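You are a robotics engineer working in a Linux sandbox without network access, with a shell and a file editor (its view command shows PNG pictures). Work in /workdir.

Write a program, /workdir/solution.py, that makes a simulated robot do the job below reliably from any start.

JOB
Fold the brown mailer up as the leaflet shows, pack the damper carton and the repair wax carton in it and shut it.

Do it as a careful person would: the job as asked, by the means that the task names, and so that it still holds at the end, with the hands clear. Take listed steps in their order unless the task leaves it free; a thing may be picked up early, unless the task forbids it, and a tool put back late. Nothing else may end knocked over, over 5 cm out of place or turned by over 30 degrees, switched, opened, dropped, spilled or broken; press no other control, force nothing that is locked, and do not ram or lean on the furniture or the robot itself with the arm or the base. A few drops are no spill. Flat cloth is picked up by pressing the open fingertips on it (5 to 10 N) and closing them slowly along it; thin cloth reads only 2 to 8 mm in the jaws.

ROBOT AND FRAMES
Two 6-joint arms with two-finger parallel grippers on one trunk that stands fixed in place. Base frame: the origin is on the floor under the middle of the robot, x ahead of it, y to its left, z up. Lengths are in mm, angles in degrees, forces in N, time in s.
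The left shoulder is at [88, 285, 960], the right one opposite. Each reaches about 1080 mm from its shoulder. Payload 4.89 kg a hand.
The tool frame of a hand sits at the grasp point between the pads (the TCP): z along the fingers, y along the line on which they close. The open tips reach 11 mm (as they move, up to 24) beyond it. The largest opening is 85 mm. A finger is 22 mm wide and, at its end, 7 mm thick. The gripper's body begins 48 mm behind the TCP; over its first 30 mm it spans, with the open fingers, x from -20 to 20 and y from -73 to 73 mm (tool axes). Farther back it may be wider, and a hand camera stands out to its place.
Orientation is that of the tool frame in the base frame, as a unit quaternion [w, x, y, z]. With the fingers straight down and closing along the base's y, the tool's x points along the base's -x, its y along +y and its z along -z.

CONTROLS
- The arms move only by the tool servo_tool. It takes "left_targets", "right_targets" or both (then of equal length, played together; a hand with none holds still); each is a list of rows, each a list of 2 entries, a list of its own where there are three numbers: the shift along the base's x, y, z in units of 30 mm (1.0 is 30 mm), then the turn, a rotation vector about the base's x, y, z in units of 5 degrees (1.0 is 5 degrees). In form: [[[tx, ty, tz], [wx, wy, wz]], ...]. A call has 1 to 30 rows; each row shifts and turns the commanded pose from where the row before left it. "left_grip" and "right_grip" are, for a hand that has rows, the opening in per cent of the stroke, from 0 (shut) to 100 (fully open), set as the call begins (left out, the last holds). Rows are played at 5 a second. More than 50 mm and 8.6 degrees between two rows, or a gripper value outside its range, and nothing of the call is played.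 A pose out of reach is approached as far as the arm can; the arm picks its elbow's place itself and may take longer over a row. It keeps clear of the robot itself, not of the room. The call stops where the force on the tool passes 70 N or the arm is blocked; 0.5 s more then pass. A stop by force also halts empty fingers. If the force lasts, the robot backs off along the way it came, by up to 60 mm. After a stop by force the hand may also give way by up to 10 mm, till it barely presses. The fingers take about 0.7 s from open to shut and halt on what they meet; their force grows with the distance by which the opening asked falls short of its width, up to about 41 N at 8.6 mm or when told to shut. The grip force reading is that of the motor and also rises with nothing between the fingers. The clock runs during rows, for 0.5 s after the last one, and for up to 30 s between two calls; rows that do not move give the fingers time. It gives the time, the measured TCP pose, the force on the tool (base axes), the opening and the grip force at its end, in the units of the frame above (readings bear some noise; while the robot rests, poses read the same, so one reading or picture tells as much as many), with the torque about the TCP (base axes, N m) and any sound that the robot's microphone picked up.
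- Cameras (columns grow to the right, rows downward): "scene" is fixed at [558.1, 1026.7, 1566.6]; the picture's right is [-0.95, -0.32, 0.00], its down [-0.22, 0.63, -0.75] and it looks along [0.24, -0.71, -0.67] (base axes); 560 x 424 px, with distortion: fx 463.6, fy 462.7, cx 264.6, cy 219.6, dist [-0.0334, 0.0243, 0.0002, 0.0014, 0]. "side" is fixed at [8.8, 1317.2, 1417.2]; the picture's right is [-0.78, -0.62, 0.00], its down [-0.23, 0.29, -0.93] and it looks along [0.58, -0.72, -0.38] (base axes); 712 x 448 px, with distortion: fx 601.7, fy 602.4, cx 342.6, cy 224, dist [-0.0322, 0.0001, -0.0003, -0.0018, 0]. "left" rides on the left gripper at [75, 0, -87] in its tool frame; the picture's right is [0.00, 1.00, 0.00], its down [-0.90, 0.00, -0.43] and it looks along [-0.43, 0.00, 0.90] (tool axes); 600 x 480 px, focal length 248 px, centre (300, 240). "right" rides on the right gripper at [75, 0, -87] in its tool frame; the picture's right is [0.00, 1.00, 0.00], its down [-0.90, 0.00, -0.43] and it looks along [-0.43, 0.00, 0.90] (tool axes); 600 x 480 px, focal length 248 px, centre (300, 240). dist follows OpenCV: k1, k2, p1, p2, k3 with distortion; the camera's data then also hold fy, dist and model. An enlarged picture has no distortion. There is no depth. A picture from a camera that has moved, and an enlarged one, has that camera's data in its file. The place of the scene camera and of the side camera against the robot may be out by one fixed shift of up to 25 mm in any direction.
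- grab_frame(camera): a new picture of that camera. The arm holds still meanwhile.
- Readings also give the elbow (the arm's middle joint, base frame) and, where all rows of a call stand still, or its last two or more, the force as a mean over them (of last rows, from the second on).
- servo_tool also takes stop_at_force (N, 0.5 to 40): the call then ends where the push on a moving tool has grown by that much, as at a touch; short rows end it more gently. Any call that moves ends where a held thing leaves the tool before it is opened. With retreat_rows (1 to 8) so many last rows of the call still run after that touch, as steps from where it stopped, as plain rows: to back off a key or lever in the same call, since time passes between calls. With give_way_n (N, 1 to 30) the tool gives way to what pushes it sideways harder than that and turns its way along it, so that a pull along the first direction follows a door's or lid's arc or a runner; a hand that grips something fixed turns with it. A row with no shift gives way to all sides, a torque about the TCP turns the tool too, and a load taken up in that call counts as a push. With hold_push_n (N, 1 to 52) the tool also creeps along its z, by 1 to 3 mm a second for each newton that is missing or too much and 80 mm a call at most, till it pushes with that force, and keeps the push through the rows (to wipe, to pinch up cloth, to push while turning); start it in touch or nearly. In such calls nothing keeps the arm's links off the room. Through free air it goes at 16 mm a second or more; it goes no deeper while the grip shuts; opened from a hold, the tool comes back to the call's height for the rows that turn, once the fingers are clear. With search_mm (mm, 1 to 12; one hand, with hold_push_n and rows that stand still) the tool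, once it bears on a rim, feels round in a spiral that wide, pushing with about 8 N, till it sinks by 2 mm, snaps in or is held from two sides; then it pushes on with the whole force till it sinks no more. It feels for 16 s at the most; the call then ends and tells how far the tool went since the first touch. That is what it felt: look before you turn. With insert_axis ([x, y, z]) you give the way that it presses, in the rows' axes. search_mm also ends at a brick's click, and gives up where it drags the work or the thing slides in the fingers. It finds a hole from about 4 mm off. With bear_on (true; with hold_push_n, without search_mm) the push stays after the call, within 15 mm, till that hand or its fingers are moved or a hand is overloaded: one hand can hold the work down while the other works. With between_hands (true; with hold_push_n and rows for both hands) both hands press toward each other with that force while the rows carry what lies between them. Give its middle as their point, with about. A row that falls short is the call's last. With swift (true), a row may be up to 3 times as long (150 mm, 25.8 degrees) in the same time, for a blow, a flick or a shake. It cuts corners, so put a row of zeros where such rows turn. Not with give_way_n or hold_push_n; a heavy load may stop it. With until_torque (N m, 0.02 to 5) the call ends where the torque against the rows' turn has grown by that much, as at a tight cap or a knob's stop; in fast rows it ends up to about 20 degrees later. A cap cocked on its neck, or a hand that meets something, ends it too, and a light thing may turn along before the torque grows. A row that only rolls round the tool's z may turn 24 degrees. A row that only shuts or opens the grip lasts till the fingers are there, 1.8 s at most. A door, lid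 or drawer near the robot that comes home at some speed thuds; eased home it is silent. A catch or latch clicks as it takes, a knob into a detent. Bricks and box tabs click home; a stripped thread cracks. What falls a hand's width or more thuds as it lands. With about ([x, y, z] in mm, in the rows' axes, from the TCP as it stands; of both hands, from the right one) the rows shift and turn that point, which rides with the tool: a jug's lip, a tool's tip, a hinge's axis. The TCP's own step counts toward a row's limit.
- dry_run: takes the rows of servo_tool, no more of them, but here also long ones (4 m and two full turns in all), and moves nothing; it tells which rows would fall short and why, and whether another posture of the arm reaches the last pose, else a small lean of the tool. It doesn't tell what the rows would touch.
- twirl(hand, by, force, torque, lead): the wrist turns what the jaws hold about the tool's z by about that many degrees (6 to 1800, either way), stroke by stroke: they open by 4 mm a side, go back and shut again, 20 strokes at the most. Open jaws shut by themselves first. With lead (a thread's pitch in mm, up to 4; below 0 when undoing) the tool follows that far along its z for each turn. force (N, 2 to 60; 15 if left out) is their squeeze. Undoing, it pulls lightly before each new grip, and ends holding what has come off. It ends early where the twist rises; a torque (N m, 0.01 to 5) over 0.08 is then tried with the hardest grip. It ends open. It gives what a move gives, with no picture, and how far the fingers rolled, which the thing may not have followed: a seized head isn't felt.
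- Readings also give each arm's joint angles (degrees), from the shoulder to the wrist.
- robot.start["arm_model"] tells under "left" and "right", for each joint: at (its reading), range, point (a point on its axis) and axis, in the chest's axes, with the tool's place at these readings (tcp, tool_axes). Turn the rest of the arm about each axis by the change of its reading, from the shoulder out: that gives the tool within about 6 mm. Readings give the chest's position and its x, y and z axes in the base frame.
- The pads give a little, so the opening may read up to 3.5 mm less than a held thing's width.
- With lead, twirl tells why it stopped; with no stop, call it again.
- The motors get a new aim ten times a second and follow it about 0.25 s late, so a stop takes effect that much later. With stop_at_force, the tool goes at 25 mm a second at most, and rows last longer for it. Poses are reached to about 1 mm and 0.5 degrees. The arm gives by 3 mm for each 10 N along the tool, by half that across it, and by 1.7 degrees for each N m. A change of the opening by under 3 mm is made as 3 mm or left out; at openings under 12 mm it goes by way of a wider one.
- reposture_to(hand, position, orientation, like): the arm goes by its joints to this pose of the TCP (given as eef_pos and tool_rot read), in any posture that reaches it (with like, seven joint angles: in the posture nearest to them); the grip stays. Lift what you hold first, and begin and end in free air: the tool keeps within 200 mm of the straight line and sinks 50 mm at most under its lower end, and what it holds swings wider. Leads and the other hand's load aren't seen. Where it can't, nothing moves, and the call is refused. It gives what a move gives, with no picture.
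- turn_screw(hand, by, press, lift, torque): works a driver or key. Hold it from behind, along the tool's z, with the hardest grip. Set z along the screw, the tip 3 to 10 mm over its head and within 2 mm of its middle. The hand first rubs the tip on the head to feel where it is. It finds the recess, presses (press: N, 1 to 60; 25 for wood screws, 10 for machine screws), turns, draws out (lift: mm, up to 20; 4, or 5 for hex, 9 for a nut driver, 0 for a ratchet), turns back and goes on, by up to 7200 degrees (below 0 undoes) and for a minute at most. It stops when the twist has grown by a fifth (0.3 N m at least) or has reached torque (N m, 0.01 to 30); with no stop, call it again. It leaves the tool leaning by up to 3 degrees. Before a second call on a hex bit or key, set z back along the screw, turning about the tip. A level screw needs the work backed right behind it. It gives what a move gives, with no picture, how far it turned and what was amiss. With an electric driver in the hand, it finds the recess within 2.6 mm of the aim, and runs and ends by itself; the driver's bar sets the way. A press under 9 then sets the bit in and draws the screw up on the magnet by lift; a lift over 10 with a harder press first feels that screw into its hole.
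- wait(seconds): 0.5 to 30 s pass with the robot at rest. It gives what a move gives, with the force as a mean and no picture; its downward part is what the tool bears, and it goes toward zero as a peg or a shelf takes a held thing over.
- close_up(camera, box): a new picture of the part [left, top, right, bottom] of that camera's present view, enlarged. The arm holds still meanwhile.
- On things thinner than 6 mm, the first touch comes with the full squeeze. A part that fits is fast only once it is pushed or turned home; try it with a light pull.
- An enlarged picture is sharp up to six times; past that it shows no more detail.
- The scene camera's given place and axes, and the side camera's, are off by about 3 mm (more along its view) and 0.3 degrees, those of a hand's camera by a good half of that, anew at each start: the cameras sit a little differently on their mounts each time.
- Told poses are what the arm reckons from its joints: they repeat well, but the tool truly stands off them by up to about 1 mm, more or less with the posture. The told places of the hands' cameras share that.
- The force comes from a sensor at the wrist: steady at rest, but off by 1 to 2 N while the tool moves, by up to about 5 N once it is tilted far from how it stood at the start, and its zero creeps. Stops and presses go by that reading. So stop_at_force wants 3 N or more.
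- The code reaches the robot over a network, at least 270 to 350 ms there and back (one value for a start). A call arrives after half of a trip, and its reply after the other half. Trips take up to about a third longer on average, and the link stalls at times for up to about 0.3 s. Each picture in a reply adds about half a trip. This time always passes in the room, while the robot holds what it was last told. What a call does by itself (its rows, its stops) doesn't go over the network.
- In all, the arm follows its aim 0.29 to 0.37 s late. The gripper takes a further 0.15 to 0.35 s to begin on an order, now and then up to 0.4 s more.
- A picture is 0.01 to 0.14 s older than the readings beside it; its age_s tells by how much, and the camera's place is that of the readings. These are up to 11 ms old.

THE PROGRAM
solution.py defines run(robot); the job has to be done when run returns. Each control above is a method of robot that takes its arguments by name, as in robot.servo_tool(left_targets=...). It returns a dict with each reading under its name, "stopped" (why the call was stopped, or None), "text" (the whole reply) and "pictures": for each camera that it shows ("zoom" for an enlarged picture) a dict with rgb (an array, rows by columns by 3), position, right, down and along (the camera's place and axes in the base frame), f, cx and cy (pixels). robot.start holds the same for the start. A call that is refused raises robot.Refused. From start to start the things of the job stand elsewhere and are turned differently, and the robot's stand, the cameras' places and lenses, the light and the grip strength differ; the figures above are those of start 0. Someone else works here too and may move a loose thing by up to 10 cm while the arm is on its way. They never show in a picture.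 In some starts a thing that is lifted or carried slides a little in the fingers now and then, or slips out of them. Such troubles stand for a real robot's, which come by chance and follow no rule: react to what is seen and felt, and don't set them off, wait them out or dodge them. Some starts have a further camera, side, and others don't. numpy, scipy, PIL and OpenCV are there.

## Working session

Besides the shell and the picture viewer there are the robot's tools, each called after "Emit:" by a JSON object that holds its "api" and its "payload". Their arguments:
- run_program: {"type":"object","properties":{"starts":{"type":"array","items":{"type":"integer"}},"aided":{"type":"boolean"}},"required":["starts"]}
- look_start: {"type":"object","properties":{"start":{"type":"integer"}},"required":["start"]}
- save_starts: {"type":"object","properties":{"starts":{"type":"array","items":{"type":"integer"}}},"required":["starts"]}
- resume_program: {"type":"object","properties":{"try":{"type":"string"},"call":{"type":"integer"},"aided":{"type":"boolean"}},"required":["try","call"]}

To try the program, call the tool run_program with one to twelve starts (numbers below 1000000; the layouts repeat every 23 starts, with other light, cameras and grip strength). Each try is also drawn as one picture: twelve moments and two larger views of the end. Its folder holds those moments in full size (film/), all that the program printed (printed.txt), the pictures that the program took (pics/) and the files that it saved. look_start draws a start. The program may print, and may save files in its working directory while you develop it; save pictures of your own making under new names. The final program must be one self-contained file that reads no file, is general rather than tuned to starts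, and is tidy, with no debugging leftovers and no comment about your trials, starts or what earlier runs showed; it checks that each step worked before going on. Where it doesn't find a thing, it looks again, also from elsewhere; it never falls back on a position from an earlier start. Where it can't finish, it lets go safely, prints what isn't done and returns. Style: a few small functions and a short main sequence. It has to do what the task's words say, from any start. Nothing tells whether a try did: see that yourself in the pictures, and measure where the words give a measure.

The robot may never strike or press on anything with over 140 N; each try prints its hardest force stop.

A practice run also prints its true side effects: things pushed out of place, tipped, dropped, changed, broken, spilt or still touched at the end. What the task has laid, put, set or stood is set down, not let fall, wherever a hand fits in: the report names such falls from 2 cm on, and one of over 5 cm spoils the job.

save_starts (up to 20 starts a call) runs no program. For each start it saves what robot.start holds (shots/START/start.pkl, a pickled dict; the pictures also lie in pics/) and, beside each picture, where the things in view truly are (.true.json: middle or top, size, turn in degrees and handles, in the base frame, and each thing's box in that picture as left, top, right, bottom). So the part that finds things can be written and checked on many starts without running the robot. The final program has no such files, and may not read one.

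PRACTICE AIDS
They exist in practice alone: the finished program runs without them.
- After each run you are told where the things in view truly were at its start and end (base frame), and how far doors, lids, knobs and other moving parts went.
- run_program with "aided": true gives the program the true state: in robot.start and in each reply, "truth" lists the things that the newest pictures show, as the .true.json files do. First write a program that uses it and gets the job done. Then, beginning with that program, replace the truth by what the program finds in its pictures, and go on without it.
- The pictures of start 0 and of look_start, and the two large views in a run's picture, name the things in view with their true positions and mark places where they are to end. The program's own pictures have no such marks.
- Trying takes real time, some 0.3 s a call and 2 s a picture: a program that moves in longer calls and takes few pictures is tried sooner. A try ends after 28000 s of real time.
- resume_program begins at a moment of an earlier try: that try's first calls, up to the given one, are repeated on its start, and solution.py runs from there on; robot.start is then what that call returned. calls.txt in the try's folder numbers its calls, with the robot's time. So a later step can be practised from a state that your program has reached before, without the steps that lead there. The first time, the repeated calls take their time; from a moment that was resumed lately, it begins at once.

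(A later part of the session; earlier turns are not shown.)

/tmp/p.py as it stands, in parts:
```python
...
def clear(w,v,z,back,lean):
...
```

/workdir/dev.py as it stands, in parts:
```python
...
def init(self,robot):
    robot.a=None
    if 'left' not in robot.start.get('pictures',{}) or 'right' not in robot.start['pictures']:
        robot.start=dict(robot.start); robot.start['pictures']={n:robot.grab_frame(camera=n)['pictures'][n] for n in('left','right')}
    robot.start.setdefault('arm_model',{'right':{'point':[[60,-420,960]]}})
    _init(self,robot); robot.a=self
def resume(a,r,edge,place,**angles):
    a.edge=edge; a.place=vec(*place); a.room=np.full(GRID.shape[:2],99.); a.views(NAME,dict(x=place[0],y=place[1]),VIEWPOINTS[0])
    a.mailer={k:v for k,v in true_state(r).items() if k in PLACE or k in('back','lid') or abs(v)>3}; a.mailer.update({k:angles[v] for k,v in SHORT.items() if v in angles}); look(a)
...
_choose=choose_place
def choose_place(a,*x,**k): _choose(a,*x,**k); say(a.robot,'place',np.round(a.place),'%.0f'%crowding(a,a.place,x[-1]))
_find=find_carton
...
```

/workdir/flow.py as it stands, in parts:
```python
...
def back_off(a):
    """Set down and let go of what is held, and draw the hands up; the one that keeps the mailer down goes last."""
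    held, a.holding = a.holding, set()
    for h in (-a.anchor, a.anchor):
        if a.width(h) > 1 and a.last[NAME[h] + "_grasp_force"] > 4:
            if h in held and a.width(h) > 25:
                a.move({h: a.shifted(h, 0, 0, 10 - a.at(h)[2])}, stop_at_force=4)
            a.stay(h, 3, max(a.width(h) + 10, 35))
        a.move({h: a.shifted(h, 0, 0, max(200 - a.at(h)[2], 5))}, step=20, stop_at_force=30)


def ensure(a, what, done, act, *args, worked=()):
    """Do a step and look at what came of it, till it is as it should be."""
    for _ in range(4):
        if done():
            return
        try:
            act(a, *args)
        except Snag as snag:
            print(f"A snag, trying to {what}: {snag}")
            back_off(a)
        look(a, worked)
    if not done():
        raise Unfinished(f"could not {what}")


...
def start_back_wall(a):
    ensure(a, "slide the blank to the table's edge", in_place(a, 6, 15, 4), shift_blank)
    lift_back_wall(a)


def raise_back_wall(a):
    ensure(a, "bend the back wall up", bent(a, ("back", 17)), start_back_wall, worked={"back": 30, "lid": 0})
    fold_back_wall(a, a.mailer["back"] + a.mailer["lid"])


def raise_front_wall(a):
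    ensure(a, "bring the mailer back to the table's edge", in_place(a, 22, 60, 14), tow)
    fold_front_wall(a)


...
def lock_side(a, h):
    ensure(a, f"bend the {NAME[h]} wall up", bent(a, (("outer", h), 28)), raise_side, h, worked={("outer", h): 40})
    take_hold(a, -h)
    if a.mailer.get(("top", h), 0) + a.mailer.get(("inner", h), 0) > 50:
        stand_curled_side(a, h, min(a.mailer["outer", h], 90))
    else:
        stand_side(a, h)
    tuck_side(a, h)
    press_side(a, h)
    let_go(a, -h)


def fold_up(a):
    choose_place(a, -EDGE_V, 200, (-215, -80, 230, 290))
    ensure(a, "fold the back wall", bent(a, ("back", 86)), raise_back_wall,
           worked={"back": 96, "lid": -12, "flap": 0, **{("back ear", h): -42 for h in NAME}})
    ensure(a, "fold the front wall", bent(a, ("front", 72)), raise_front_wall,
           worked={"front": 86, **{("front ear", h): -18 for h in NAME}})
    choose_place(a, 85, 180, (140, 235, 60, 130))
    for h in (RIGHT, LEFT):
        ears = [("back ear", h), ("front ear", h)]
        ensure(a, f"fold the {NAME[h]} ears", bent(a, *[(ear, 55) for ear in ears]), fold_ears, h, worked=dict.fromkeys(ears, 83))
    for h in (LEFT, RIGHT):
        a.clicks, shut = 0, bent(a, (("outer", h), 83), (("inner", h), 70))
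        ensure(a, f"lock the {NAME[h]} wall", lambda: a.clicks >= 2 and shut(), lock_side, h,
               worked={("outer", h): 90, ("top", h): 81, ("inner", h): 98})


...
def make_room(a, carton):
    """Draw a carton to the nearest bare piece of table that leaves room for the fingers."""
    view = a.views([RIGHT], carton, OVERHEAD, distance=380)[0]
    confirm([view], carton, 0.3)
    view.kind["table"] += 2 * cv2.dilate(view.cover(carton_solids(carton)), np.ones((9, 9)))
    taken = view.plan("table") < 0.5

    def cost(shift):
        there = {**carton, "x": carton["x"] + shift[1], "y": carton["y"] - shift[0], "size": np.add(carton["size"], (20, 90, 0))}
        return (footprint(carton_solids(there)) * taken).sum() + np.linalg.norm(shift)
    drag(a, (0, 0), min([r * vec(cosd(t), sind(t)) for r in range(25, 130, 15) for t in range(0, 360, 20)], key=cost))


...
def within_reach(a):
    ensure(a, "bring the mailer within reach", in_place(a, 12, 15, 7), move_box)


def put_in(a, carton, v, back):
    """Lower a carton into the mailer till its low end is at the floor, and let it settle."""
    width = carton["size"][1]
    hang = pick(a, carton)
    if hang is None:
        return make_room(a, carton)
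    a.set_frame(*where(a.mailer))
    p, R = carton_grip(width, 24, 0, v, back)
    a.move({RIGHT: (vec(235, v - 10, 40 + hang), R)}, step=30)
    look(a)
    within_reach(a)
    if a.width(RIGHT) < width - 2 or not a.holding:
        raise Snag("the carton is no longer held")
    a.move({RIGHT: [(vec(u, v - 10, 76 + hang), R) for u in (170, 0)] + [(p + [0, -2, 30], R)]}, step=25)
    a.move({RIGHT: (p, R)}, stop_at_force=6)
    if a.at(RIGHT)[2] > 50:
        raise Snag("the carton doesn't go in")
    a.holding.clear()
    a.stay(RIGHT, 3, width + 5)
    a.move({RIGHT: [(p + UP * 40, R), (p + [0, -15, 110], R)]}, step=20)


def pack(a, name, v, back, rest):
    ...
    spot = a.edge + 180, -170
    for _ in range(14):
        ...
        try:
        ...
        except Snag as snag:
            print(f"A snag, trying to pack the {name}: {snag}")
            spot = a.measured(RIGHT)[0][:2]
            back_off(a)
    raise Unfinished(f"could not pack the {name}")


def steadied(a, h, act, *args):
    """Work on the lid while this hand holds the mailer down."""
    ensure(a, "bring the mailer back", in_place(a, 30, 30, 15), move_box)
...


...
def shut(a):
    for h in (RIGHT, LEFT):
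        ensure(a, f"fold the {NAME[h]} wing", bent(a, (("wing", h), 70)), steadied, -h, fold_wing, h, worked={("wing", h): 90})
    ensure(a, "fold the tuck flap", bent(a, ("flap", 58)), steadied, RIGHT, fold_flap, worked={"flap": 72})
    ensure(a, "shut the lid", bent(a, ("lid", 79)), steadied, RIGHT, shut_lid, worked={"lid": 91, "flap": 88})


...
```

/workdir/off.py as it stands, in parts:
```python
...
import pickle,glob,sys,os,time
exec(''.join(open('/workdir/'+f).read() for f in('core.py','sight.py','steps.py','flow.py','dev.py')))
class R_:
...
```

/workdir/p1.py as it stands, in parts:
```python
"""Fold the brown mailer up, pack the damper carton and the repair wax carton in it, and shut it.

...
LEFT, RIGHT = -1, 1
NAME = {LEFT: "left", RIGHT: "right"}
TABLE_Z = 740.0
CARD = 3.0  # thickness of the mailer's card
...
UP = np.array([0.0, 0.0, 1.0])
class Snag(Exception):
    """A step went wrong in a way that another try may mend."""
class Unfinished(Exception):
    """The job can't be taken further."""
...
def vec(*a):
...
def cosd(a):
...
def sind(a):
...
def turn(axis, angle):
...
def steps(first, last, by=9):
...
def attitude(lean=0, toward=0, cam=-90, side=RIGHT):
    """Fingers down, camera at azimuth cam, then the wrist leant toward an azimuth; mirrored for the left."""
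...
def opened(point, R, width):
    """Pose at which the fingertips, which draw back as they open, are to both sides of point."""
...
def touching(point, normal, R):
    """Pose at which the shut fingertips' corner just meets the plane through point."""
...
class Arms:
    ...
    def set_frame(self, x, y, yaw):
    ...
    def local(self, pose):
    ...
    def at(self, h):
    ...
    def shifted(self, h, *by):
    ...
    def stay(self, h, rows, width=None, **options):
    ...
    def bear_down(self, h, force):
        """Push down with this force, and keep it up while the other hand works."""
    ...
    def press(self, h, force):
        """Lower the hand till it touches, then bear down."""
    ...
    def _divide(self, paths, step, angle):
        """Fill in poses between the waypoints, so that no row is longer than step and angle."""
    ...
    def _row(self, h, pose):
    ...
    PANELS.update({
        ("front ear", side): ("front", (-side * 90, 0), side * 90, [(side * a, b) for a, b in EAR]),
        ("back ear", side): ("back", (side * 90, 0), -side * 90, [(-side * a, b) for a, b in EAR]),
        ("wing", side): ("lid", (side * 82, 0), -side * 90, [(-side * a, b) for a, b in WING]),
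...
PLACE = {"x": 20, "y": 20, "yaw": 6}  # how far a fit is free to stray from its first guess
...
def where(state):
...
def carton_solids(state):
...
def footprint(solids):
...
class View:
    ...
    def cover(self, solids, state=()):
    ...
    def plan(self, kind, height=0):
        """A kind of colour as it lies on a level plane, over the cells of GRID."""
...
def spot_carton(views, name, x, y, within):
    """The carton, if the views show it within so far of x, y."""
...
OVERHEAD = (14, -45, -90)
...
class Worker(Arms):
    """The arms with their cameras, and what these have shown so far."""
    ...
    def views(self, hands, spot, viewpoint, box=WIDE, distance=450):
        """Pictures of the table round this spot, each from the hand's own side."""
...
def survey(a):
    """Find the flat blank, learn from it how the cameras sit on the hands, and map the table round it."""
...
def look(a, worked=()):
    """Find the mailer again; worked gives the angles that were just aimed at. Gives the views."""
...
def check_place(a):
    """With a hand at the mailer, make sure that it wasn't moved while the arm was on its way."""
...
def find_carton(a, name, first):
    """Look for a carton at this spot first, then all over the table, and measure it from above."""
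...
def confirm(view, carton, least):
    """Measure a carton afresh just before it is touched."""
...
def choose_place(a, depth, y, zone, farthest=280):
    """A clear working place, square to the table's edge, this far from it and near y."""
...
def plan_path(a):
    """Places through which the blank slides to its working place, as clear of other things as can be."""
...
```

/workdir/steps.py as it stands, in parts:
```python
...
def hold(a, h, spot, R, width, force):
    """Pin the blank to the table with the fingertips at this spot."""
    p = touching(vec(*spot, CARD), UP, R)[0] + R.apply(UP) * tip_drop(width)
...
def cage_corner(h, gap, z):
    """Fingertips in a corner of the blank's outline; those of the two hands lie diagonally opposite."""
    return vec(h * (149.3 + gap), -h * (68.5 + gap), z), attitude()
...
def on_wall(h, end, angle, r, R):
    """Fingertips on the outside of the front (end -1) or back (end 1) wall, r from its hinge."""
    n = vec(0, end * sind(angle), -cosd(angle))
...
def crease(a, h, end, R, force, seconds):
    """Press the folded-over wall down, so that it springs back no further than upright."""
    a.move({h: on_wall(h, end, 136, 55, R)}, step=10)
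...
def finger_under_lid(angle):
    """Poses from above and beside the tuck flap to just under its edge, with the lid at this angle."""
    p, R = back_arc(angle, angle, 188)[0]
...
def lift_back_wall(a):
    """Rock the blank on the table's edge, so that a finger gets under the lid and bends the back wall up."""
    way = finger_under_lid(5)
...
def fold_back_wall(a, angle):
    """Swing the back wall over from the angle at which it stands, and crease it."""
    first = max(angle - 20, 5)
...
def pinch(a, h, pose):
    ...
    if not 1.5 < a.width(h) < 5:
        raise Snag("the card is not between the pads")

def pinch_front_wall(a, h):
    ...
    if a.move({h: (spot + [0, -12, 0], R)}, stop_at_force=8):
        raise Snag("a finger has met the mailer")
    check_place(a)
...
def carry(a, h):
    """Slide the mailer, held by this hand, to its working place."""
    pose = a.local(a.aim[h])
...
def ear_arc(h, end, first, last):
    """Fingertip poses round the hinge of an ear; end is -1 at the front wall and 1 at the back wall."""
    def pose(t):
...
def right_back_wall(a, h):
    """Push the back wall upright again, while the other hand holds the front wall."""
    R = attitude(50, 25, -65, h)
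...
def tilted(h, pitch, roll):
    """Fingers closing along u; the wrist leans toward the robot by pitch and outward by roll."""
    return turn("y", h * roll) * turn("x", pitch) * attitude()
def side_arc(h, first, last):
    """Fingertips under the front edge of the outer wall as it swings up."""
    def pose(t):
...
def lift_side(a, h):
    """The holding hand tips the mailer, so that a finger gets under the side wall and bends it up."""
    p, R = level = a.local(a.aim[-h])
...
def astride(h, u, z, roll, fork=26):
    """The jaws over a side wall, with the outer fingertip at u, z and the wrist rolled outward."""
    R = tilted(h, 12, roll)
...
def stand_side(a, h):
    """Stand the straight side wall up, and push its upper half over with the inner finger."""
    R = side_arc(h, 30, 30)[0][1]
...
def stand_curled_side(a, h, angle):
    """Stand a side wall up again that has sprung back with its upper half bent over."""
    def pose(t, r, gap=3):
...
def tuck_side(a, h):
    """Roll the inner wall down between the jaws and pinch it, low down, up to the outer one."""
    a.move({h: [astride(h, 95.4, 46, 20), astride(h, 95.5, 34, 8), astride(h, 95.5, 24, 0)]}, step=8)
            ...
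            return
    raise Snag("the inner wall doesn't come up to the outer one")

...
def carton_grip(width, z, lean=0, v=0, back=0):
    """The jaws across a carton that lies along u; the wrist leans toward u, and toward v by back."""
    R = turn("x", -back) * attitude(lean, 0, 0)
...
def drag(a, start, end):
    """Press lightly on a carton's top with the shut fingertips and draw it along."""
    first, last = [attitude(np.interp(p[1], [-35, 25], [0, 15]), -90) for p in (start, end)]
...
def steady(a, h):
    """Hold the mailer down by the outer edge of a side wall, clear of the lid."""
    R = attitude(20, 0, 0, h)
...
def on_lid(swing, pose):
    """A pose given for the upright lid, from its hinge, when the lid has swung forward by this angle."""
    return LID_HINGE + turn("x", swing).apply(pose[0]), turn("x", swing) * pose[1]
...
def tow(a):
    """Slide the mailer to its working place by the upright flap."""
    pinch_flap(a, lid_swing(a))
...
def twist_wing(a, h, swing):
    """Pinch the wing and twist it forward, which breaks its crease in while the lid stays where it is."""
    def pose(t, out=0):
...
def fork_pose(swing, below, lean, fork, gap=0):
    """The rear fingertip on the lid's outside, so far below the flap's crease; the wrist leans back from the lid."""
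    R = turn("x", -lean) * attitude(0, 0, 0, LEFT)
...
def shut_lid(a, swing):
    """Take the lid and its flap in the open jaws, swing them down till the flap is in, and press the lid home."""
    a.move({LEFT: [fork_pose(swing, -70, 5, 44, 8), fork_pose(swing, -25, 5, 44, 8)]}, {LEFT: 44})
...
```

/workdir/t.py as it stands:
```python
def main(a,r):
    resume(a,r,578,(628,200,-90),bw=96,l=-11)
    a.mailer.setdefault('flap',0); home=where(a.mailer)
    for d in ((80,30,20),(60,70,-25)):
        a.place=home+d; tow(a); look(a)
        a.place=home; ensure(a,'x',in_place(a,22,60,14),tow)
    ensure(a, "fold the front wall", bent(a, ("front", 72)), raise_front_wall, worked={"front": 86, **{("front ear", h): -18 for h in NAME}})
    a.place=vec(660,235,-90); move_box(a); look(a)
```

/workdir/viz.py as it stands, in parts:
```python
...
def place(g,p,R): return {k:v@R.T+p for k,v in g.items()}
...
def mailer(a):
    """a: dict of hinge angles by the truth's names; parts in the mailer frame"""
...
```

```bash
cd /workdir && cat > p2.py <<'E'
# ---------------------------------------------------------------- Holding and moving the mailer
# Places from here on are in the mailer's frame: u to the right, v toward the lid, z up from the table.

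HINGE_V = 56.5  # the creases of the front and the back wall
EDGE_V = -50.0  # the table's edge, while these two are folded
LID_HINGE = vec(0, HINGE_V, 64.5)
LID = 108.5


def hold(a, h, spot, R, width, force):
    """Pin the blank to the table with the fingertips at this spot."""
    p = opened(*touching(vec(*spot, CARD), UP, R), width)[0]
    a.move({h: [(p + UP * 90, R), (p + UP * 7, R)]}, {h: width})
    check_place(a)
    a.press(h, force)


def steady(a, h):
    """Hold the mailer down by the outer edge of a side wall, clear of the lid."""
    p, R = opened(vec(h * 96, -8, 66), attitude(20, 0, 0, h), 70)
    a.move({h: [(p + [h * 70, 0, 70], R), (p + UP * 30, R), (p + UP * 7, R)]}, {h: 70})
    check_place(a)
    a.press(h, 18)


def withdraw(a, h):
    a.move({h: [a.shifted(h, 0, 0, 20), a.shifted(h, h * 110, -20, 70)]})


def cage_corner(h, gap, z):
    """Fingertips in a corner of the blank's outline; those of the two hands lie diagonally opposite."""
    return vec(h * (149.3 + gap), -h * (68.5 + gap), z), attitude()


def slide_blank(a):
    """Set the fingertips down in their corners and slide the blank between them to its working place."""
    path, level = plan_path(a), {}
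    a.set_frame(*where(a.mailer))
    a.move({h: [cage_corner(h, 8, z) for z in (140, 22)] for h in NAME}, {h: 0 for h in NAME})
    check_place(a)
    for h in NAME:
        a.move({h: [cage_corner(h, 8, 7), cage_corner(h, 8, -5)]}, stop_at_force=4)
        level[h] = max(a.at(h)[2], -1) - 1.3

    def pose(h, x, y, yaw):
        p, R = cage_corner(h, 0.7, level[h])
        return a.local((vec(x, y, TABLE_Z) + turn("z", yaw).apply(p), turn("z", yaw) * R))
    a.move({h: [pose(h, *place) for place in path] for h in NAME}, step=9, angle=2.5)
    a.mailer.update(zip(PLACE, a.place))
    a.set_frame(*a.place)
    a.move({h: [cage_corner(h, 4, z) for z in (2, 80)] for h in NAME}, step=25)


def pinch(a, h, pose):
    a.move({h: [pose] * 4}, {h: 0})
    if not 1.5 < a.width(h) < 5:
        raise Snag("the card is not between the pads")


def carry(a, h):
    """Slide the mailer, held by this hand, to its working place."""
    pose = a.local(a.aim[h])
    a.set_frame(*a.place)
    a.move({h: pose}, step=12, angle=3)
    a.mailer.update(zip(PLACE, a.place))


def take_hold(a, h):
    """Pinch the front wall, which squares the mailer to the hand, and bring it to its working place."""
    p, R = vec(h * 32, -HINGE_V - 1, 28), turn("x", 2) * attitude(25, 0, 0, h)
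    a.move({h: [(p + [h * 70, -25, 110], R), (p + [h * 15, -12, 50], R)]}, {h: 55})
    if a.move({h: (p + [0, -12, 0], R)}, stop_at_force=8):
        raise Snag("a finger has met the mailer")
    check_place(a)
    a.move({h: [(p + [0, -5, 0], R)] * 3}, {h: 20})
    pinch(a, h, (p, R))
    a.holding.add(h)
    a.anchor, a.mailer["front"] = h, 88
    carry(a, h)


def let_go(a, h):
    a.holding.discard(h)
    a.stay(h, 3, 40)
    a.move({h: [a.shifted(h, h * 22, -5, 50), a.shifted(h, h * 110, -10, 110)]})


def move_box(a):
    take_hold(a, LEFT)
    let_go(a, LEFT)


def lid_swing(a):
    """How far the lid leans forward from upright."""
    return a.mailer["back"] + a.mailer["lid"] - 90


def on_lid(swing, pose):
    """A pose given for the upright lid, from its hinge, when the lid has swung forward by this angle."""
    return LID_HINGE + turn("x", swing).apply(pose[0]), turn("x", swing) * pose[1]


def flap_pose(swing, t, r=28):
    """The jaws round the tuck flap, r from its crease, with the flap bent by t."""
    return on_lid(swing, (UP * LID + turn("x", t).apply([-20, 0, r]), turn("x", t) * attitude(0, 0, 0, LEFT)))


def pinch_flap(a):
    beside, swing = (vec(-150, 40, 250), attitude(10, 0, 0, LEFT)), lid_swing(a)
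    a.move({LEFT: [beside, flap_pose(swing, 0, 85), flap_pose(swing, 0)]}, {LEFT: 75})
    pinch(a, LEFT, flap_pose(swing, 0))


def tow(a):
    """Slide the mailer to its working place by the upright flap."""
    pinch_flap(a)
    carry(a, LEFT)
    a.stay(LEFT, 3, 60)
    a.move({LEFT: a.shifted(LEFT, 0, 0, 60)})


def back_off(a):
    """Set down and let go of what is held, and draw the hands up; the one that keeps the mailer down goes last."""
    held, a.holding = a.holding, set()
    for h in (-a.anchor, a.anchor):
        with suppress(Snag, a.robot.Refused):
            if a.width(h) > 1 and a.last[NAME[h] + "_grasp_force"] > 4:
                if h in held and a.width(h) > 25:
                    a.move({h: a.shifted(h, 0, 0, 10 - a.at(h)[2])}, stop_at_force=4)
                a.stay(h, 3, max(a.width(h) + 10, 35))
            a.move({h: a.shifted(h, 0, 0, max(200 - a.at(h)[2], 5))}, step=20, stop_at_force=30)


# ---------------------------------------------------------------- The back wall and the front wall

def on_wall(h, end, angle, r, R):
    """Fingertips on the outside of the front (end -1) or back (end 1) wall, r from its hinge."""
    n = vec(0, end * sind(angle), -cosd(angle))
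    spot = vec(h * 32, end * (HINGE_V + r * cosd(angle)), CARD / 2 + r * sind(angle))
    return touching(spot + n * CARD / 2, n, R)


def crease(a, h, end, R, force, seconds):
    """Press the folded-over wall down, so that it springs back no further than upright."""
    a.move({h: on_wall(h, end, 136, 55, R)}, step=10)
    a.stay(h, 5 * seconds, hold_push_n=force, insert_axis=vec(0, -end * 0.45, -0.89))
    a.move({h: on_wall(h, end, 125, 54, R)}, step=8)


def back_arc(first, last, r=188):
    """Left fingertips under the back wall and lid, r from the hinge, as these swing up."""
    def pose(t):
        away = np.interp(t, [40, 80], [-3, 18])
        p, R = on_wall(LEFT, 1, t, r, attitude(50, away, away - 90, LEFT))
        return p + [-18, 0, 0], R
    return [pose(t) for t in steps(first, last)]


def finger_under_lid(angle):
    """Poses from above and beside the tuck flap to just under its edge, with the lid at this angle."""
    p, R = back_arc(angle, angle)[0]
    return [(p + [-56, 0, 90], R), (p + [-56, 0, 0], R), (p + [-8, 0, 0], R)]


def lift_back_wall(a):
    """Rock the blank on the table's edge, so that a finger gets under the lid and bends the back wall up."""
    way = finger_under_lid(5)
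    a.move({LEFT: way[:2]}, {LEFT: 0})
    hold(a, RIGHT, (20, -38), attitude(0, 0, 0), 85, force=12)
    p, R = level = a.local(a.aim[RIGHT])
    edge, tip = vec(0, EDGE_V, 0), turn("x", 17)
    a.move({RIGHT: (edge + tip.apply(p - edge), tip * R)}, angle=2.5)
    a.move({LEFT: way[2]}, step=20, stop_at_force=8)
    a.move({RIGHT: level}, angle=2.5)
    a.bear_down(RIGHT, 22)
    a.move({LEFT: back_arc(13, 66) + back_arc(66, 66) * 2 + back_arc(66, 14)}, step=25)
    a.move({LEFT: finger_under_lid(14)[1::-1]})
    a.move({RIGHT: a.shifted(RIGHT, 0, -20, 70)})


def fold_back_wall(a):
    """Swing the back wall over from the angle at which it stands, and crease it."""
    first = max(lid_swing(a) + 70, 5)
    hold(a, RIGHT, (20, -18), attitude(62, -90), 65, force=28)
    a.move({LEFT: finger_under_lid(first)}, {LEFT: 0}, step=25)
    a.move({LEFT: back_arc(first + 8, 100) + back_arc(100, 134, 108)}, step=25)
    crease(a, LEFT, 1, attitude(25, 30, -60, LEFT), 24, 12)
    a.move({LEFT: back_arc(125, 60, 70)}, step=12)
    a.move({LEFT: a.shifted(LEFT, -140, 30, 50)})
    a.move({RIGHT: a.shifted(RIGHT, 0, -30, 60)})


def fold_front_wall(a):
    """Lift the front wall where it overhangs the table, swing it over and crease it."""
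    R, pin = attitude(55, -90), attitude(20, -30, -90, LEFT)
    a.move({LEFT: [(vec(-220, -10, 150), pin), (vec(-90, 0, 110), pin)], RIGHT: (vec(60, -150, 70), R)},
           {LEFT: 0, RIGHT: 0})
    hold(a, LEFT, (-62, 16), pin, 0, force=32)
    a.move({RIGHT: [(vec(32, v, z), R) for v, z in ((-150, 20), (-140, -26), (-104, -26))]}, step=25)
    a.move({RIGHT: [on_wall(RIGHT, -1, t, 48, R) for t in steps(40, 134)]}, step=10)
    crease(a, RIGHT, -1, attitude(35, -80), 16, 5)
    a.move({RIGHT: [on_wall(RIGHT, -1, t, 48, R) for t in steps(125, 55)] + [(vec(32, -130, 100), R)]}, step=12)
    a.move({LEFT: a.shifted(LEFT, -20, -20, 110), RIGHT: (vec(200, -60, 130), attitude())})


# ---------------------------------------------------------------- The ears and the side walls

def ear_arc(h, end, first, last):
    """Fingertip poses round the hinge of an ear; end is -1 at the front wall and 1 at the back wall."""
    def pose(t):
        wall = 80 + 9 * cosd(t) if end > 0 else 88
        rise, inward = vec(0, end * cosd(wall), sind(wall)), vec(0, -end * sind(wall), cosd(wall))
        along, n = vec(h * cosd(t), 0, 0) + inward * sind(t), vec(h * sind(t), 0, 0) - inward * cosd(t)
        if end < 0:
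            R = attitude(np.interp(t, [20, 110], [20, 10]), np.interp(t, [20, 110], [-70, 0]), -90, h)
        else:
            R = attitude(np.interp(t, [70, 130], [55, 25]), np.interp(t, [0, 70, 130], [5, -25, -60]), -90, h)
        return touching(vec(h * 90, end * HINGE_V, CARD / 2) + rise * 20 + along * 38 + n * CARD / 2, n, R)
    return [pose(t) for t in steps(first, last)]


def fold_ear(a, h, end):
    """Get behind the ear and sweep it far in, so that it springs back to about square."""
    p, R = ear_arc(h, end, 0, 0)[0]
    if end > 0:
        way = [(vec(h * 215, -20, 110), R)] + [(p + [h * u, 41, z], R) for u, z in ((85, 70), (30, 20), (-14, 0))]
    else:
        way = [(p + [-h * 4, -38, z], R) for z in (75, 0)]
    a.move({h: way}, {h: 0})
    a.move({h: ear_arc(h, end, 0, 164) + ear_arc(h, end, 164, 65)}, step=10)
    a.move({h: a.shifted(h, h * 25, -10, 70)})


def right_back_wall(a, h):
    """Push the back wall upright again, while the other hand holds the front wall."""
    R = attitude(50, 25, -65, h)
    behind, upright = [touching(vec(h * 75, v, 48), vec(0, 1, 0), R) for v in (95, 56)]
    way = [(vec(h * 215, -20, 110), R), (vec(h * 215, 115, 90), R), (vec(h * 130, 115, 48), R), behind]
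    a.move({h: way}, {h: 0})
    a.move({h: upright}, step=6)
    a.move({h: way[::-1]}, step=25)


def tilted(h, pitch, roll):
    """Fingers closing along u; the wrist leans toward the robot by pitch and outward by roll."""
    return turn("y", h * roll) * turn("x", pitch) * attitude()


def side_arc(h, first, last):
    """Fingertips under the front edge of the outer wall as it swings up."""
    def pose(t):
        n = vec(h * sind(t), 0, -cosd(t))
        spot = vec(h * (93 + 52 * cosd(t)), np.interp(t, [36, 55], [-46, -36]), CARD / 2 + 52 * sind(t))
        return touching(spot + n * (CARD / 2 + 5), n, tilted(h, 55, np.interp(t, [20, 80], [0, 25])))
    return [pose(t) for t in steps(first, last)]


def lift_side(a, h):
    """The holding hand tips the mailer, so that a finger gets under the side wall and bends it up."""
    p, R = level = a.local(a.aim[-h])
    pivot, tip, under = vec(-h * 94, 0, 0), turn("y", -h * 14), tilted(h, 55, 0)
    a.move({h: [(vec(h * 170, -105, 100), under), (vec(h * 150, -85, 12), under)]}, {h: 0})
    a.move({-h: (pivot + tip.apply(p - pivot), tip * R)}, angle=2)
    a.move({h: (vec(h * 150, -46, 12), under)}, step=15, stop_at_force=5)
    a.move({-h: level}, angle=1.5, stop_at_force=10)
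    a.move({h: side_arc(h, 36, 85) + side_arc(h, 85, 85) * 8 + side_arc(h, 85, 30)}, step=12)
    a.move({h: [(vec(h * 160, -90, 20), under), (vec(h * 170, -105, 100), under)]})


def astride(h, u, z, roll, fork=26):
    """The jaws over a side wall, with the outer fingertip at u, z and the wrist rolled outward."""
    return opened(vec(h * u, -5, z) - turn("y", h * roll).apply([h * fork / 2, 0, 0]), tilted(h, 12, roll), fork)


def stand_side(a, h):
    """Stand the straight side wall up, and push its upper half over with the inner finger."""
    R = side_arc(h, 30, 30)[0][1]
    a.move({h: [(vec(h * 170, -105, 100), R), (vec(h * 160, -90, 16), R)]}, {h: 0})
    top = [touching(vec(h * 96, v, 106), vec(h, 0, 0), tilted(h, pitch, 30)) for v, pitch in ((-30, 45), (-5, 12))]
    a.move({h: side_arc(h, 30, 90) + top}, step=12)
    over = [astride(h, u, z, 30) for u, z in ((108.5, 92), (102.5, 81), (100.5, 67), (96, 53))]
    a.move({h: top[-1:] + over}, {h: 26}, step=8)


def stand_curled_side(a, h):
    """Stand a side wall up again that has sprung back with its upper half bent over."""
    def pose(t, r, gap=3):
        roll = np.interp(t, [40, 90], [62, 30])
        return astride(h, 93 + r * cosd(t) + gap * sind(t), r * sind(t) - gap * cosd(t), roll)
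    angle = min(a.mailer["outer", h], 90)
    p, R = pose(angle, 85, 12)
    a.move({h: [(p + [h * 30, 0, 90], R), (p, R)]}, {h: 26})
    a.move({h: [pose(angle, 62, 9)] + [pose(t, 54) for t in steps(angle, 90)]}, step=8)


def tuck_side(a, h):
    """Roll the inner wall down between the jaws and pinch it, low down, up to the outer one."""
    a.move({h: [astride(h, 95.4, 46, 20), astride(h, 95.5, 34, 8), astride(h, 95.5, 24, 0)]}, step=8)
    for _ in range(4):
        a.move({h: [astride(h, 95.5, z, 0, 30) for z in (24, 24, 13)]}, {h: 30}, step=4)
        for width, fork in ((22, 22), (15, 15), (0, 11)):
            a.move({h: [astride(h, 95.3, 13, 0, fork)] * 6}, {h: width}, step=4)
        if a.width(h) > 12:
            a.move({h: [astride(h, 95.3, 13, roll, 16) for roll in (7, 7, 7, 0)]}, angle=2.5)
        if a.width(h) < 12:
            return
    raise Snag("the inner wall doesn't come up to the outer one")


def press_side(a, h):
    """Press on the side wall's top, so that the tabs click into their slots."""
    R = attitude(10, -90)
    a.stay(h, 3, 30)
    a.move({h: a.shifted(h, 0, 0, 71)})
    a.move({h: [(vec(h * 88, 0, 80), R)] * 5}, {h: 0})
    a.move({h: [(vec(h * 88, 0, 62), R)] * 2}, step=3)
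    a.move({h: [a.shifted(h, 0, 0, 20), a.shifted(h, h * 40, -30, 80)]})


# ---------------------------------------------------------------- The cartons

def carton_grip(width, z, lean=0, v=0, back=0):
    """The jaws across a carton that lies along u; the wrist leans toward u, and toward v by back."""
    return opened(vec(0, v, z), turn("x", -back) * attitude(lean, 0, 0), width)


def approach(a, carton):
    """How the hand is turned and leant for a carton: within reach, and away from the mailer if it can be."""
    shoulder = a.robot.start["arm_model"]["right"]["point"][0][:2] - where(carton)[:2]

    def cost(way):
        yaw, lean = way
        wrist = vec(cosd(yaw), sind(yaw)) * 266 * sind(lean)
        return max(np.linalg.norm(shoulder - wrist) - 875, 0) + lean + 12 * sind(yaw) + 4 * cosd(yaw)
    return min([(carton["yaw"] + flip, lean) for flip in (0, 180) for lean in range(16, 41, 4)], key=cost)


def pick(a, carton):
    """Take a carton lightly by its long sides and lift it. Gives how far it hangs under the fingertips, or None."""
    _, width, height = carton["size"]
    carton["yaw"], lean = approach(a, carton)
    a.set_frame(*where(carton))
    a.move({RIGHT: [carton_grip(width, z, lean) for z in (240, 58)]}, {RIGHT: width + 24})
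    seen = confirm(a.view(RIGHT), carton, 0.5)
    a.set_frame(*where(seen))
    foot = max(seen["foot"] + 2, 0)
    top, low = foot + height, foot + 3 + 11 * sind(lean)
    a.move({RIGHT: [carton_grip(width, z, lean) for z in (top + 8, low)]}, stop_at_force=5)
    if a.at(RIGHT)[2] < top - 6:
        a.stay(RIGHT, 4, width - 3)
    if not width - 2 < a.width(RIGHT) < width + 8:
        a.move({RIGHT: [a.shifted(RIGHT, 0, 0, z) for z in (0, 0, 0, 100)]}, {RIGHT: width + 24})
        return None
    a.holding.add(RIGHT)
    hang = low - foot + 55 * sind(lean)
    a.move({RIGHT: carton_grip(width, 40 + hang, lean)}, step=15)
    return hang


def drag(a, start, end):
    """Press lightly on a carton's top with the shut fingertips and draw it along."""
    first, last = [attitude(np.interp(p[1], [-35, 25], [0, 15]), -90) for p in (start, end)]
    a.move({RIGHT: [(vec(*start, z), first) for z in (170, 75)]}, {RIGHT: 0})
    if a.move({RIGHT: (vec(*start, 14), first)}, stop_at_force=3):
        a.stay(RIGHT, 3, hold_push_n=6, insert_axis=-UP)
        a.move({RIGHT: (vec(*end, a.at(RIGHT)[2]), last)}, step=3, hold_push_n=6, insert_axis=-UP)
    a.move({RIGHT: [a.shifted(RIGHT, 0, 0, 15), a.shifted(RIGHT, 0, -10, 120)]}, step=25)


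def make_room(a, carton):
    """Draw a carton to the nearest bare piece of table that leaves room for the fingers."""
    view = a.views([RIGHT], where(carton), OVERHEAD, distance=380)[0]
    confirm(view, carton, 0.3)
    view.kind["table"] += 2 * cv2.dilate(view.cover(carton_solids(carton)), np.ones((9, 9)))
    taken = view.plan("table") < 0.5

    def cost(shift):
        x, y, _ = a.origin + a.axes.apply([*shift, 0])
        needed = {**carton, "x": x, "y": y, "size": np.add(carton["size"], (20, 90, 0))}
        return (footprint(carton_solids(needed)) * taken).sum() + np.linalg.norm(shift)
    shifts = [r * vec(cosd(t), sind(t)) for r in range(25, 130, 15) for t in range(0, 360, 20)]
    drag(a, (0, 0), min(shifts, key=cost))


def put_in(a, carton, v, back):
    """Lower a carton into the mailer till its low end is at the floor, and let it settle."""
    width, hang = carton["size"][1], pick(a, carton)
    if hang is None:
        return make_room(a, carton)
    a.set_frame(*where(a.mailer))
    p, R = carton_grip(width, 24, 0, v, back)
    a.move({RIGHT: (vec(235, v - 10, 40 + hang), R)}, step=30)
    look(a)
    within_reach(a)
    if a.width(RIGHT) < width - 2 or not a.holding:
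        raise Snag("the carton is no longer held")
    a.move({RIGHT: [(vec(u, v - 10, 76 + hang), R) for u in (170, 0)] + [(p + [0, -2, 30], R)]}, step=25)
    a.move({RIGHT: (p, R)}, stop_at_force=6)
    if a.at(RIGHT)[2] > 50:
        raise Snag("the carton doesn't go in")
    a.holding.clear()
    a.stay(RIGHT, 3, width + 5)
    a.move({RIGHT: [(p + UP * 40, R), (p + [0, -15, 110], R)]}, step=20)


# ---------------------------------------------------------------- The lid

def twist_wing(a, h, swing):
    """Pinch the wing and twist it forward, which breaks its crease in while the lid stays where it is."""
    def pose(t, out=0):
        spin = turn("z", -h * t)
        p = vec(h * 82, 0, 52 + out) + spin.apply([h * (26 + out), 0, 0])
        return on_lid(swing, (p, spin * attitude(45, 0, 0, h)))
    a.move({h: [pose(0, 80), pose(0, 40), pose(0)]}, {h: 45})
    a.move({h: [pose(0)] * 3}, {h: 0})
    a.move({h: [pose(t) for t in steps(0, 85)] + [pose(85)] * 8 + [pose(45)]}, angle=6)
    a.move({h: [pose(45)] * 2}, {h: 30})
    a.move({h: [pose(45, 45), pose(0, 70)]})


def fold_wing(a, h):
    """Sweep the wing on with the front finger, then squeeze it against the lid, which the other finger backs."""
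    def pose(u, v, fork=50):
        return on_lid(swing, opened(vec(h * (u + 7.8), v + fork / 2, 44), attitude(45, 0, 0, h), fork))
    swing = lid_swing(a)
    twist_wing(a, h, swing)
    p, R = pose(190, 35)
    a.move({h: [(p + UP * 50, R), (p, R), pose(112, 35)]}, {h: 50})
    arc = (112, 10), (110, -10), (100, -25), (86, -33), (70, -34), (56, -30)
    a.move({h: [pose(u, v) for u, v in arc]}, step=8)
    a.move({h: [pose(48, -22, 26)] * 2}, {h: 26}, step=4)
    a.move({h: [pose(46, -14, 17)] * 20}, {h: 17}, step=4)
    a.move({h: [pose(60, -38), pose(150, -38)]}, {h: 50}, step=10)


def fold_flap(a):
    """Pinch the tuck flap from above and twist it over, with the lid bent back."""
    pinch_flap(a)
    twist = [flap_pose(np.interp(t, [50, 125], [lid_swing(a), -42]), t) for t in steps(0, 125)]
    a.move({LEFT: twist + twist[-1:] * 40 + [flap_pose(-25, 98), flap_pose(-12, 72)]}, angle=5)
    a.move({LEFT: [flap_pose(-12, 72)] * 2}, {LEFT: 30})
    a.move({LEFT: [flap_pose(-12, 72, 90), (vec(-60, -30, 260), attitude(20, -90, 0, LEFT))]})


def fork_pose(swing, below, lean, fork=34, gap=0):
    """The rear fingertip on the lid's outside, so far below the flap's crease; the wrist leans back from the lid."""
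    rear, back = vec(-12, CARD / 2 + gap, LID - below), turn("x", -lean)
    return on_lid(swing, opened(rear + back.apply([0, -fork / 2, 0]), back * attitude(0, 0, 0, LEFT), fork))


def shut_lid(a):
    """Take the lid and its flap in the open jaws, swing them down till the flap is in, and press the lid home."""
    swing = lid_swing(a)
    a.move({LEFT: [fork_pose(swing, -70, 5, 44, 8), fork_pose(swing, -25, 5, 44, 8)]}, {LEFT: 44})
    a.move({LEFT: fork_pose(swing, 22, 5, 44, 6)}, step=5)
    a.move({LEFT: [fork_pose(swing + 5, 26, 12)] * 2}, {LEFT: 34}, step=4)
    a.move({LEFT: [fork_pose(t, 32, np.interp(t, [0, 25], [15, 30])) for t in steps(swing + 8, 55, 6)]}, step=9)
    a.move({LEFT: [fork_pose(t, 32, 31) for t in (60, 65, 70)]}, step=5)
    a.move({LEFT: [fork_pose(74, 24, 50), fork_pose(78, 18, 70)]}, step=5)
    a.move({LEFT: fork_pose(84, 18, 76)}, step=5)
    a.move({LEFT: fork_pose(93, 18, 84)}, step=4, stop_at_force=12)
    a.move({LEFT: [a.shifted(LEFT, 0, 0, 60), a.shifted(LEFT, -100, 0, 130)]})


# ---------------------------------------------------------------- The job

def ensure(a, what, done, act, *args, worked=()):
    """Do a step and look at what came of it, till it is as it should be."""
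    for _ in range(4):
        if done():
            return
        try:
            act(a, *args)
        except Snag as snag:
            print(f"A snag, trying to {what}: {snag}")
            back_off(a)
        look(a, worked)
    if not done():
        raise Unfinished(f"could not {what}")


def bent(a, least):
    """A test that these creases stand at the angles given with them, or more."""
    return lambda: all(a.mailer.get(name, 0) >= angle for name, angle in least.items())


def in_place(a, *leeway):
    """A test that the mailer is within so much x, y and yaw of its working place."""
    return lambda: all(np.abs(where(a.mailer) - a.place) < leeway)


def start_back_wall(a):
    ensure(a, "slide the blank to the table's edge", in_place(a, 6, 15, 4), slide_blank)
    lift_back_wall(a)


def raise_back_wall(a):
    ensure(a, "bend the back wall up", bent(a, {"back": 17}), start_back_wall, worked={"back": 30, "lid": 0})
    fold_back_wall(a)


def raise_front_wall(a):
    ensure(a, "bring the mailer back to the table's edge", in_place(a, 22, 60, 14), tow)
    fold_front_wall(a)


def fold_ears(a, h):
    take_hold(a, -h)
    fold_ear(a, h, 1)
    fold_ear(a, h, -1)
    let_go(a, -h)


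def raise_side(a, h):
    take_hold(a, -h)
    if h == LEFT:
        right_back_wall(a, h)
    lift_side(a, h)
    let_go(a, -h)


def lock_side(a, h):
    outer = "outer", h
    ensure(a, f"bend the {NAME[h]} wall up", bent(a, {outer: 28}), raise_side, h, worked={outer: 40})
    take_hold(a, -h)
    curled = a.mailer.get(("top", h), 0) + a.mailer.get(("inner", h), 0) > 50
    (stand_curled_side if curled else stand_side)(a, h)
    tuck_side(a, h)
    press_side(a, h)
    let_go(a, -h)


def within_reach(a):
    ensure(a, "bring the mailer within reach", in_place(a, 12, 15, 7), move_box)


def pack(a, name, v, back, rest):
    """Put a carton in at v, and draw it to v = rest unless it lies about there, clear of the wings and the flap."""
    spot = vec(a.edge + 180, -170)
    for _ in range(14):
        within_reach(a)
        carton = spot_carton(look(a), name, *where(a.mailer)[:2], 60) or find_carton(a, name, spot)
        a.set_frame(*where(a.mailer))
        corners = a.axes.inv().apply(carton_solids(carton)[0] - a.origin)
        low, middle, high = corners.min(0)[:2], corners.mean(0)[:2], corners.max(0)
        if all(low > (-77, max(rest - 36, -49))) and all(high < (77, 65, 55)):
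            return
        try:
            if all(np.abs(middle) < (100, 62)):
                steady(a, LEFT)
                drag(a, middle, (0, rest))
                withdraw(a, LEFT)
            else:
                spot = where(carton)[:2]
                put_in(a, carton, v, back)
        except Snag as snag:
            print(f"A snag, trying to pack the {name}: {snag}")
            spot = a.measured(RIGHT)[0][:2]
            back_off(a)
    raise Unfinished(f"could not pack the {name}")


def steadied(a, h, act, *args):
    """Work on the lid while this hand holds the mailer down."""
    ensure(a, "bring the mailer back", in_place(a, 30, 30, 15), move_box)
    steady(a, h)
    act(a, *args)
    withdraw(a, h)


def fold_up(a):
    survey(a)
    choose_place(a, -EDGE_V, 200, zone=(-215, -80, 230, 290))
    ensure(a, "fold the back wall", bent(a, {"back": 86}), raise_back_wall,
           worked={"back": 96, "lid": -12, "flap": 0, **{("back ear", h): -42 for h in NAME}})
    ensure(a, "fold the front wall", bent(a, {"front": 72}), raise_front_wall,
           worked={"front": 86, **{("front ear", h): -18 for h in NAME}})
    choose_place(a, 85, 180, zone=(140, 235, 60, 130))
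    for h in (RIGHT, LEFT):
        ears = ("back ear", h), ("front ear", h)
        ensure(a, f"fold the {NAME[h]} ears", bent(a, dict.fromkeys(ears, 55)), fold_ears, h,
               worked=dict.fromkeys(ears, 83))
    for h in (LEFT, RIGHT):
        a.clicks, rolled = 0, bent(a, {("outer", h): 83, ("inner", h): 70})
        ensure(a, f"lock the {NAME[h]} wall", lambda: a.clicks >= 2 and rolled(), lock_side, h,
               worked={("outer", h): 90, ("top", h): 81, ("inner", h): 98})


def fill_up(a):
    choose_place(a, 85, 180, zone=(96, 200, -57, 130), farthest=815 - a.edge)
    pack(a, "damper carton", v=1, back=-3, rest=36)
    pack(a, "repair wax carton", v=-16.5, back=0, rest=-13)


def shut(a):
    for h in (RIGHT, LEFT):
        wing = "wing", h
        ensure(a, f"fold the {NAME[h]} wing", bent(a, {wing: 70}), steadied, -h, fold_wing, h, worked={wing: 90})
    ensure(a, "fold the tuck flap", bent(a, {"flap": 58}), steadied, RIGHT, fold_flap, worked={"flap": 72})
    ensure(a, "shut the lid", bent(a, {"lid": 79}), steadied, RIGHT, shut_lid, worked={"lid": 91, "flap": 88})


def run(robot):
    a = Worker(robot)
    to_do = {"fold the mailer up": fold_up, "pack the cartons": fill_up, "shut the mailer": shut}
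    try:
        for name, stage in list(to_do.items()):
            stage(a)
            del to_do[name]
    except (Unfinished, Snag, robot.Refused) as why:
        back_off(a)
        print(f"Stopped: {why}. Not done: {', '.join(to_do)}.")
E
cat p1.py p2.py > main.py; rm p1.py p2.py; : > t.py
echo 'cat main.py dev.py ${1:-t.py} > solution.py' > mk.sh
sed -i "s/for f in('core.py','sight.py','steps.py','flow.py','dev.py')/for f in('main.py','dev.py')/" off.py
sed -i "s/a.views(NAME,dict(x=place\[0\],y=place\[1\]),VIEWPOINTS\[0\])/a.views(NAME,place,VIEWPOINTS[0])/; s/crowding(a,a.place,x\[-1\])/crowding(a,a.place,k['zone'])/" dev.py
sh mk.sh; python3 -m py_compile solution.py; wc -l main.py; awk 'length>120{print FILENAME": "FNR": "length}' main.py; python3 -m pyflakes main.py 2>&1 | head
# equivalence of the motions, old text against new, on a mock robot
cat > eq.py <<'E'
import numpy as np, pickle
def ns(src): g={}; exec(src,g); return g
O=ns(''.join(open('old/'+f).read() for f in('core.py','sight.py','steps.py','flow.py'))); N=ns(open('main.py').read())
def mock(g):
    class A(g['Arms']):
        def __init__(s):
            s.log=[]; s.set_frame(0,0,0); s.holding=set(); s.aim={h:(np.array([0,0,900.]),g['attitude']()) for h in(-1,1)}; s.w={-1:3,1:3}
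            s.mailer={'x':0,'y':0,'yaw':0,'back':90,'lid':-12,('outer',1):60,('outer',-1):60}; s.place=np.array([10,5,3.]); s.room=np.full(g['GRID'].shape[:2],99.)
        def measured(s,h): return s.aim[h]
        def width(s,h): return 3
        def move(s,paths,grips=None,step=40,angle=8,**o):
            paths={h:w if isinstance(w,list) else [w] for h,w in paths.items()}; paths=s._divide(paths,step,angle)
            s.log.append((np.array([s._row(h,p) for h,w in paths.items() for p in w]),grips,str(o))); return o.get('stop_at_force') in(3,4)
    g['check_place']=lambda a:None; return A()
T=[('lift_back_wall',(),()),('fold_back_wall',(78,),()),('fold_front_wall',(),()),('shift_blank/slide_blank',(),()),('tow',(),()),('fold_flap',(-12,),()),('shut_lid',(-12,),()),('drag',((3,5),(0,36)),)*1+(((3,5),(0,36)),)]
for h in(-1,1): T+=[(n,(h,),(h,)) for n in('fold_ears','raise_side','stand_side','tuck_side','press_side','steady','withdraw')]+[('stand_curled_side',(h,60),(h,)),('fold_wing',(h,-12),(h,))]
for n,x,y in T:
    a,b=mock(O),mock(N); O[n.split('/')[0]](a,*x); N[n.split('/')[-1]](b,*y)
    ok=len(a.log)==len(b.log) and all(p[0].shape==q[0].shape and np.abs(p[0]-q[0]).max()<1e-6 and p[1:]==q[1:] for p,q in zip(a.log,b.log))
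    print(n,ok,end='; ')
st={'x':700,'y':100,'yaw':-80,'back':50,('wing',1):30}
print(all(np.allclose(p,q) for p,q in zip(O['mailer_solids'](st),N['mailer_solids'](st))), np.allclose(O['carton_grip'](48,20,16,3,-3)[0],N['carton_grip'](48,20,16,3,-3)[0]))
E
python3 eq.py
```

```text
1150 main.py
python3.13: No module named pyflakes
lift_back_wall True; fold_back_wall True; fold_front_wall True; shift_blank/slide_blank True; tow True; fold_flap True; shut_lid True; drag True; fold_ears True; raise_side True; stand_side True; tuck_side True; press_side True; steady True; withdraw True; stand_curled_side True; fold_wing True; fold_ears True; raise_side True; stand_side True; tuck_side True; press_side True; steady True; withdraw True; stand_curled_side True; fold_wing True; True True
```

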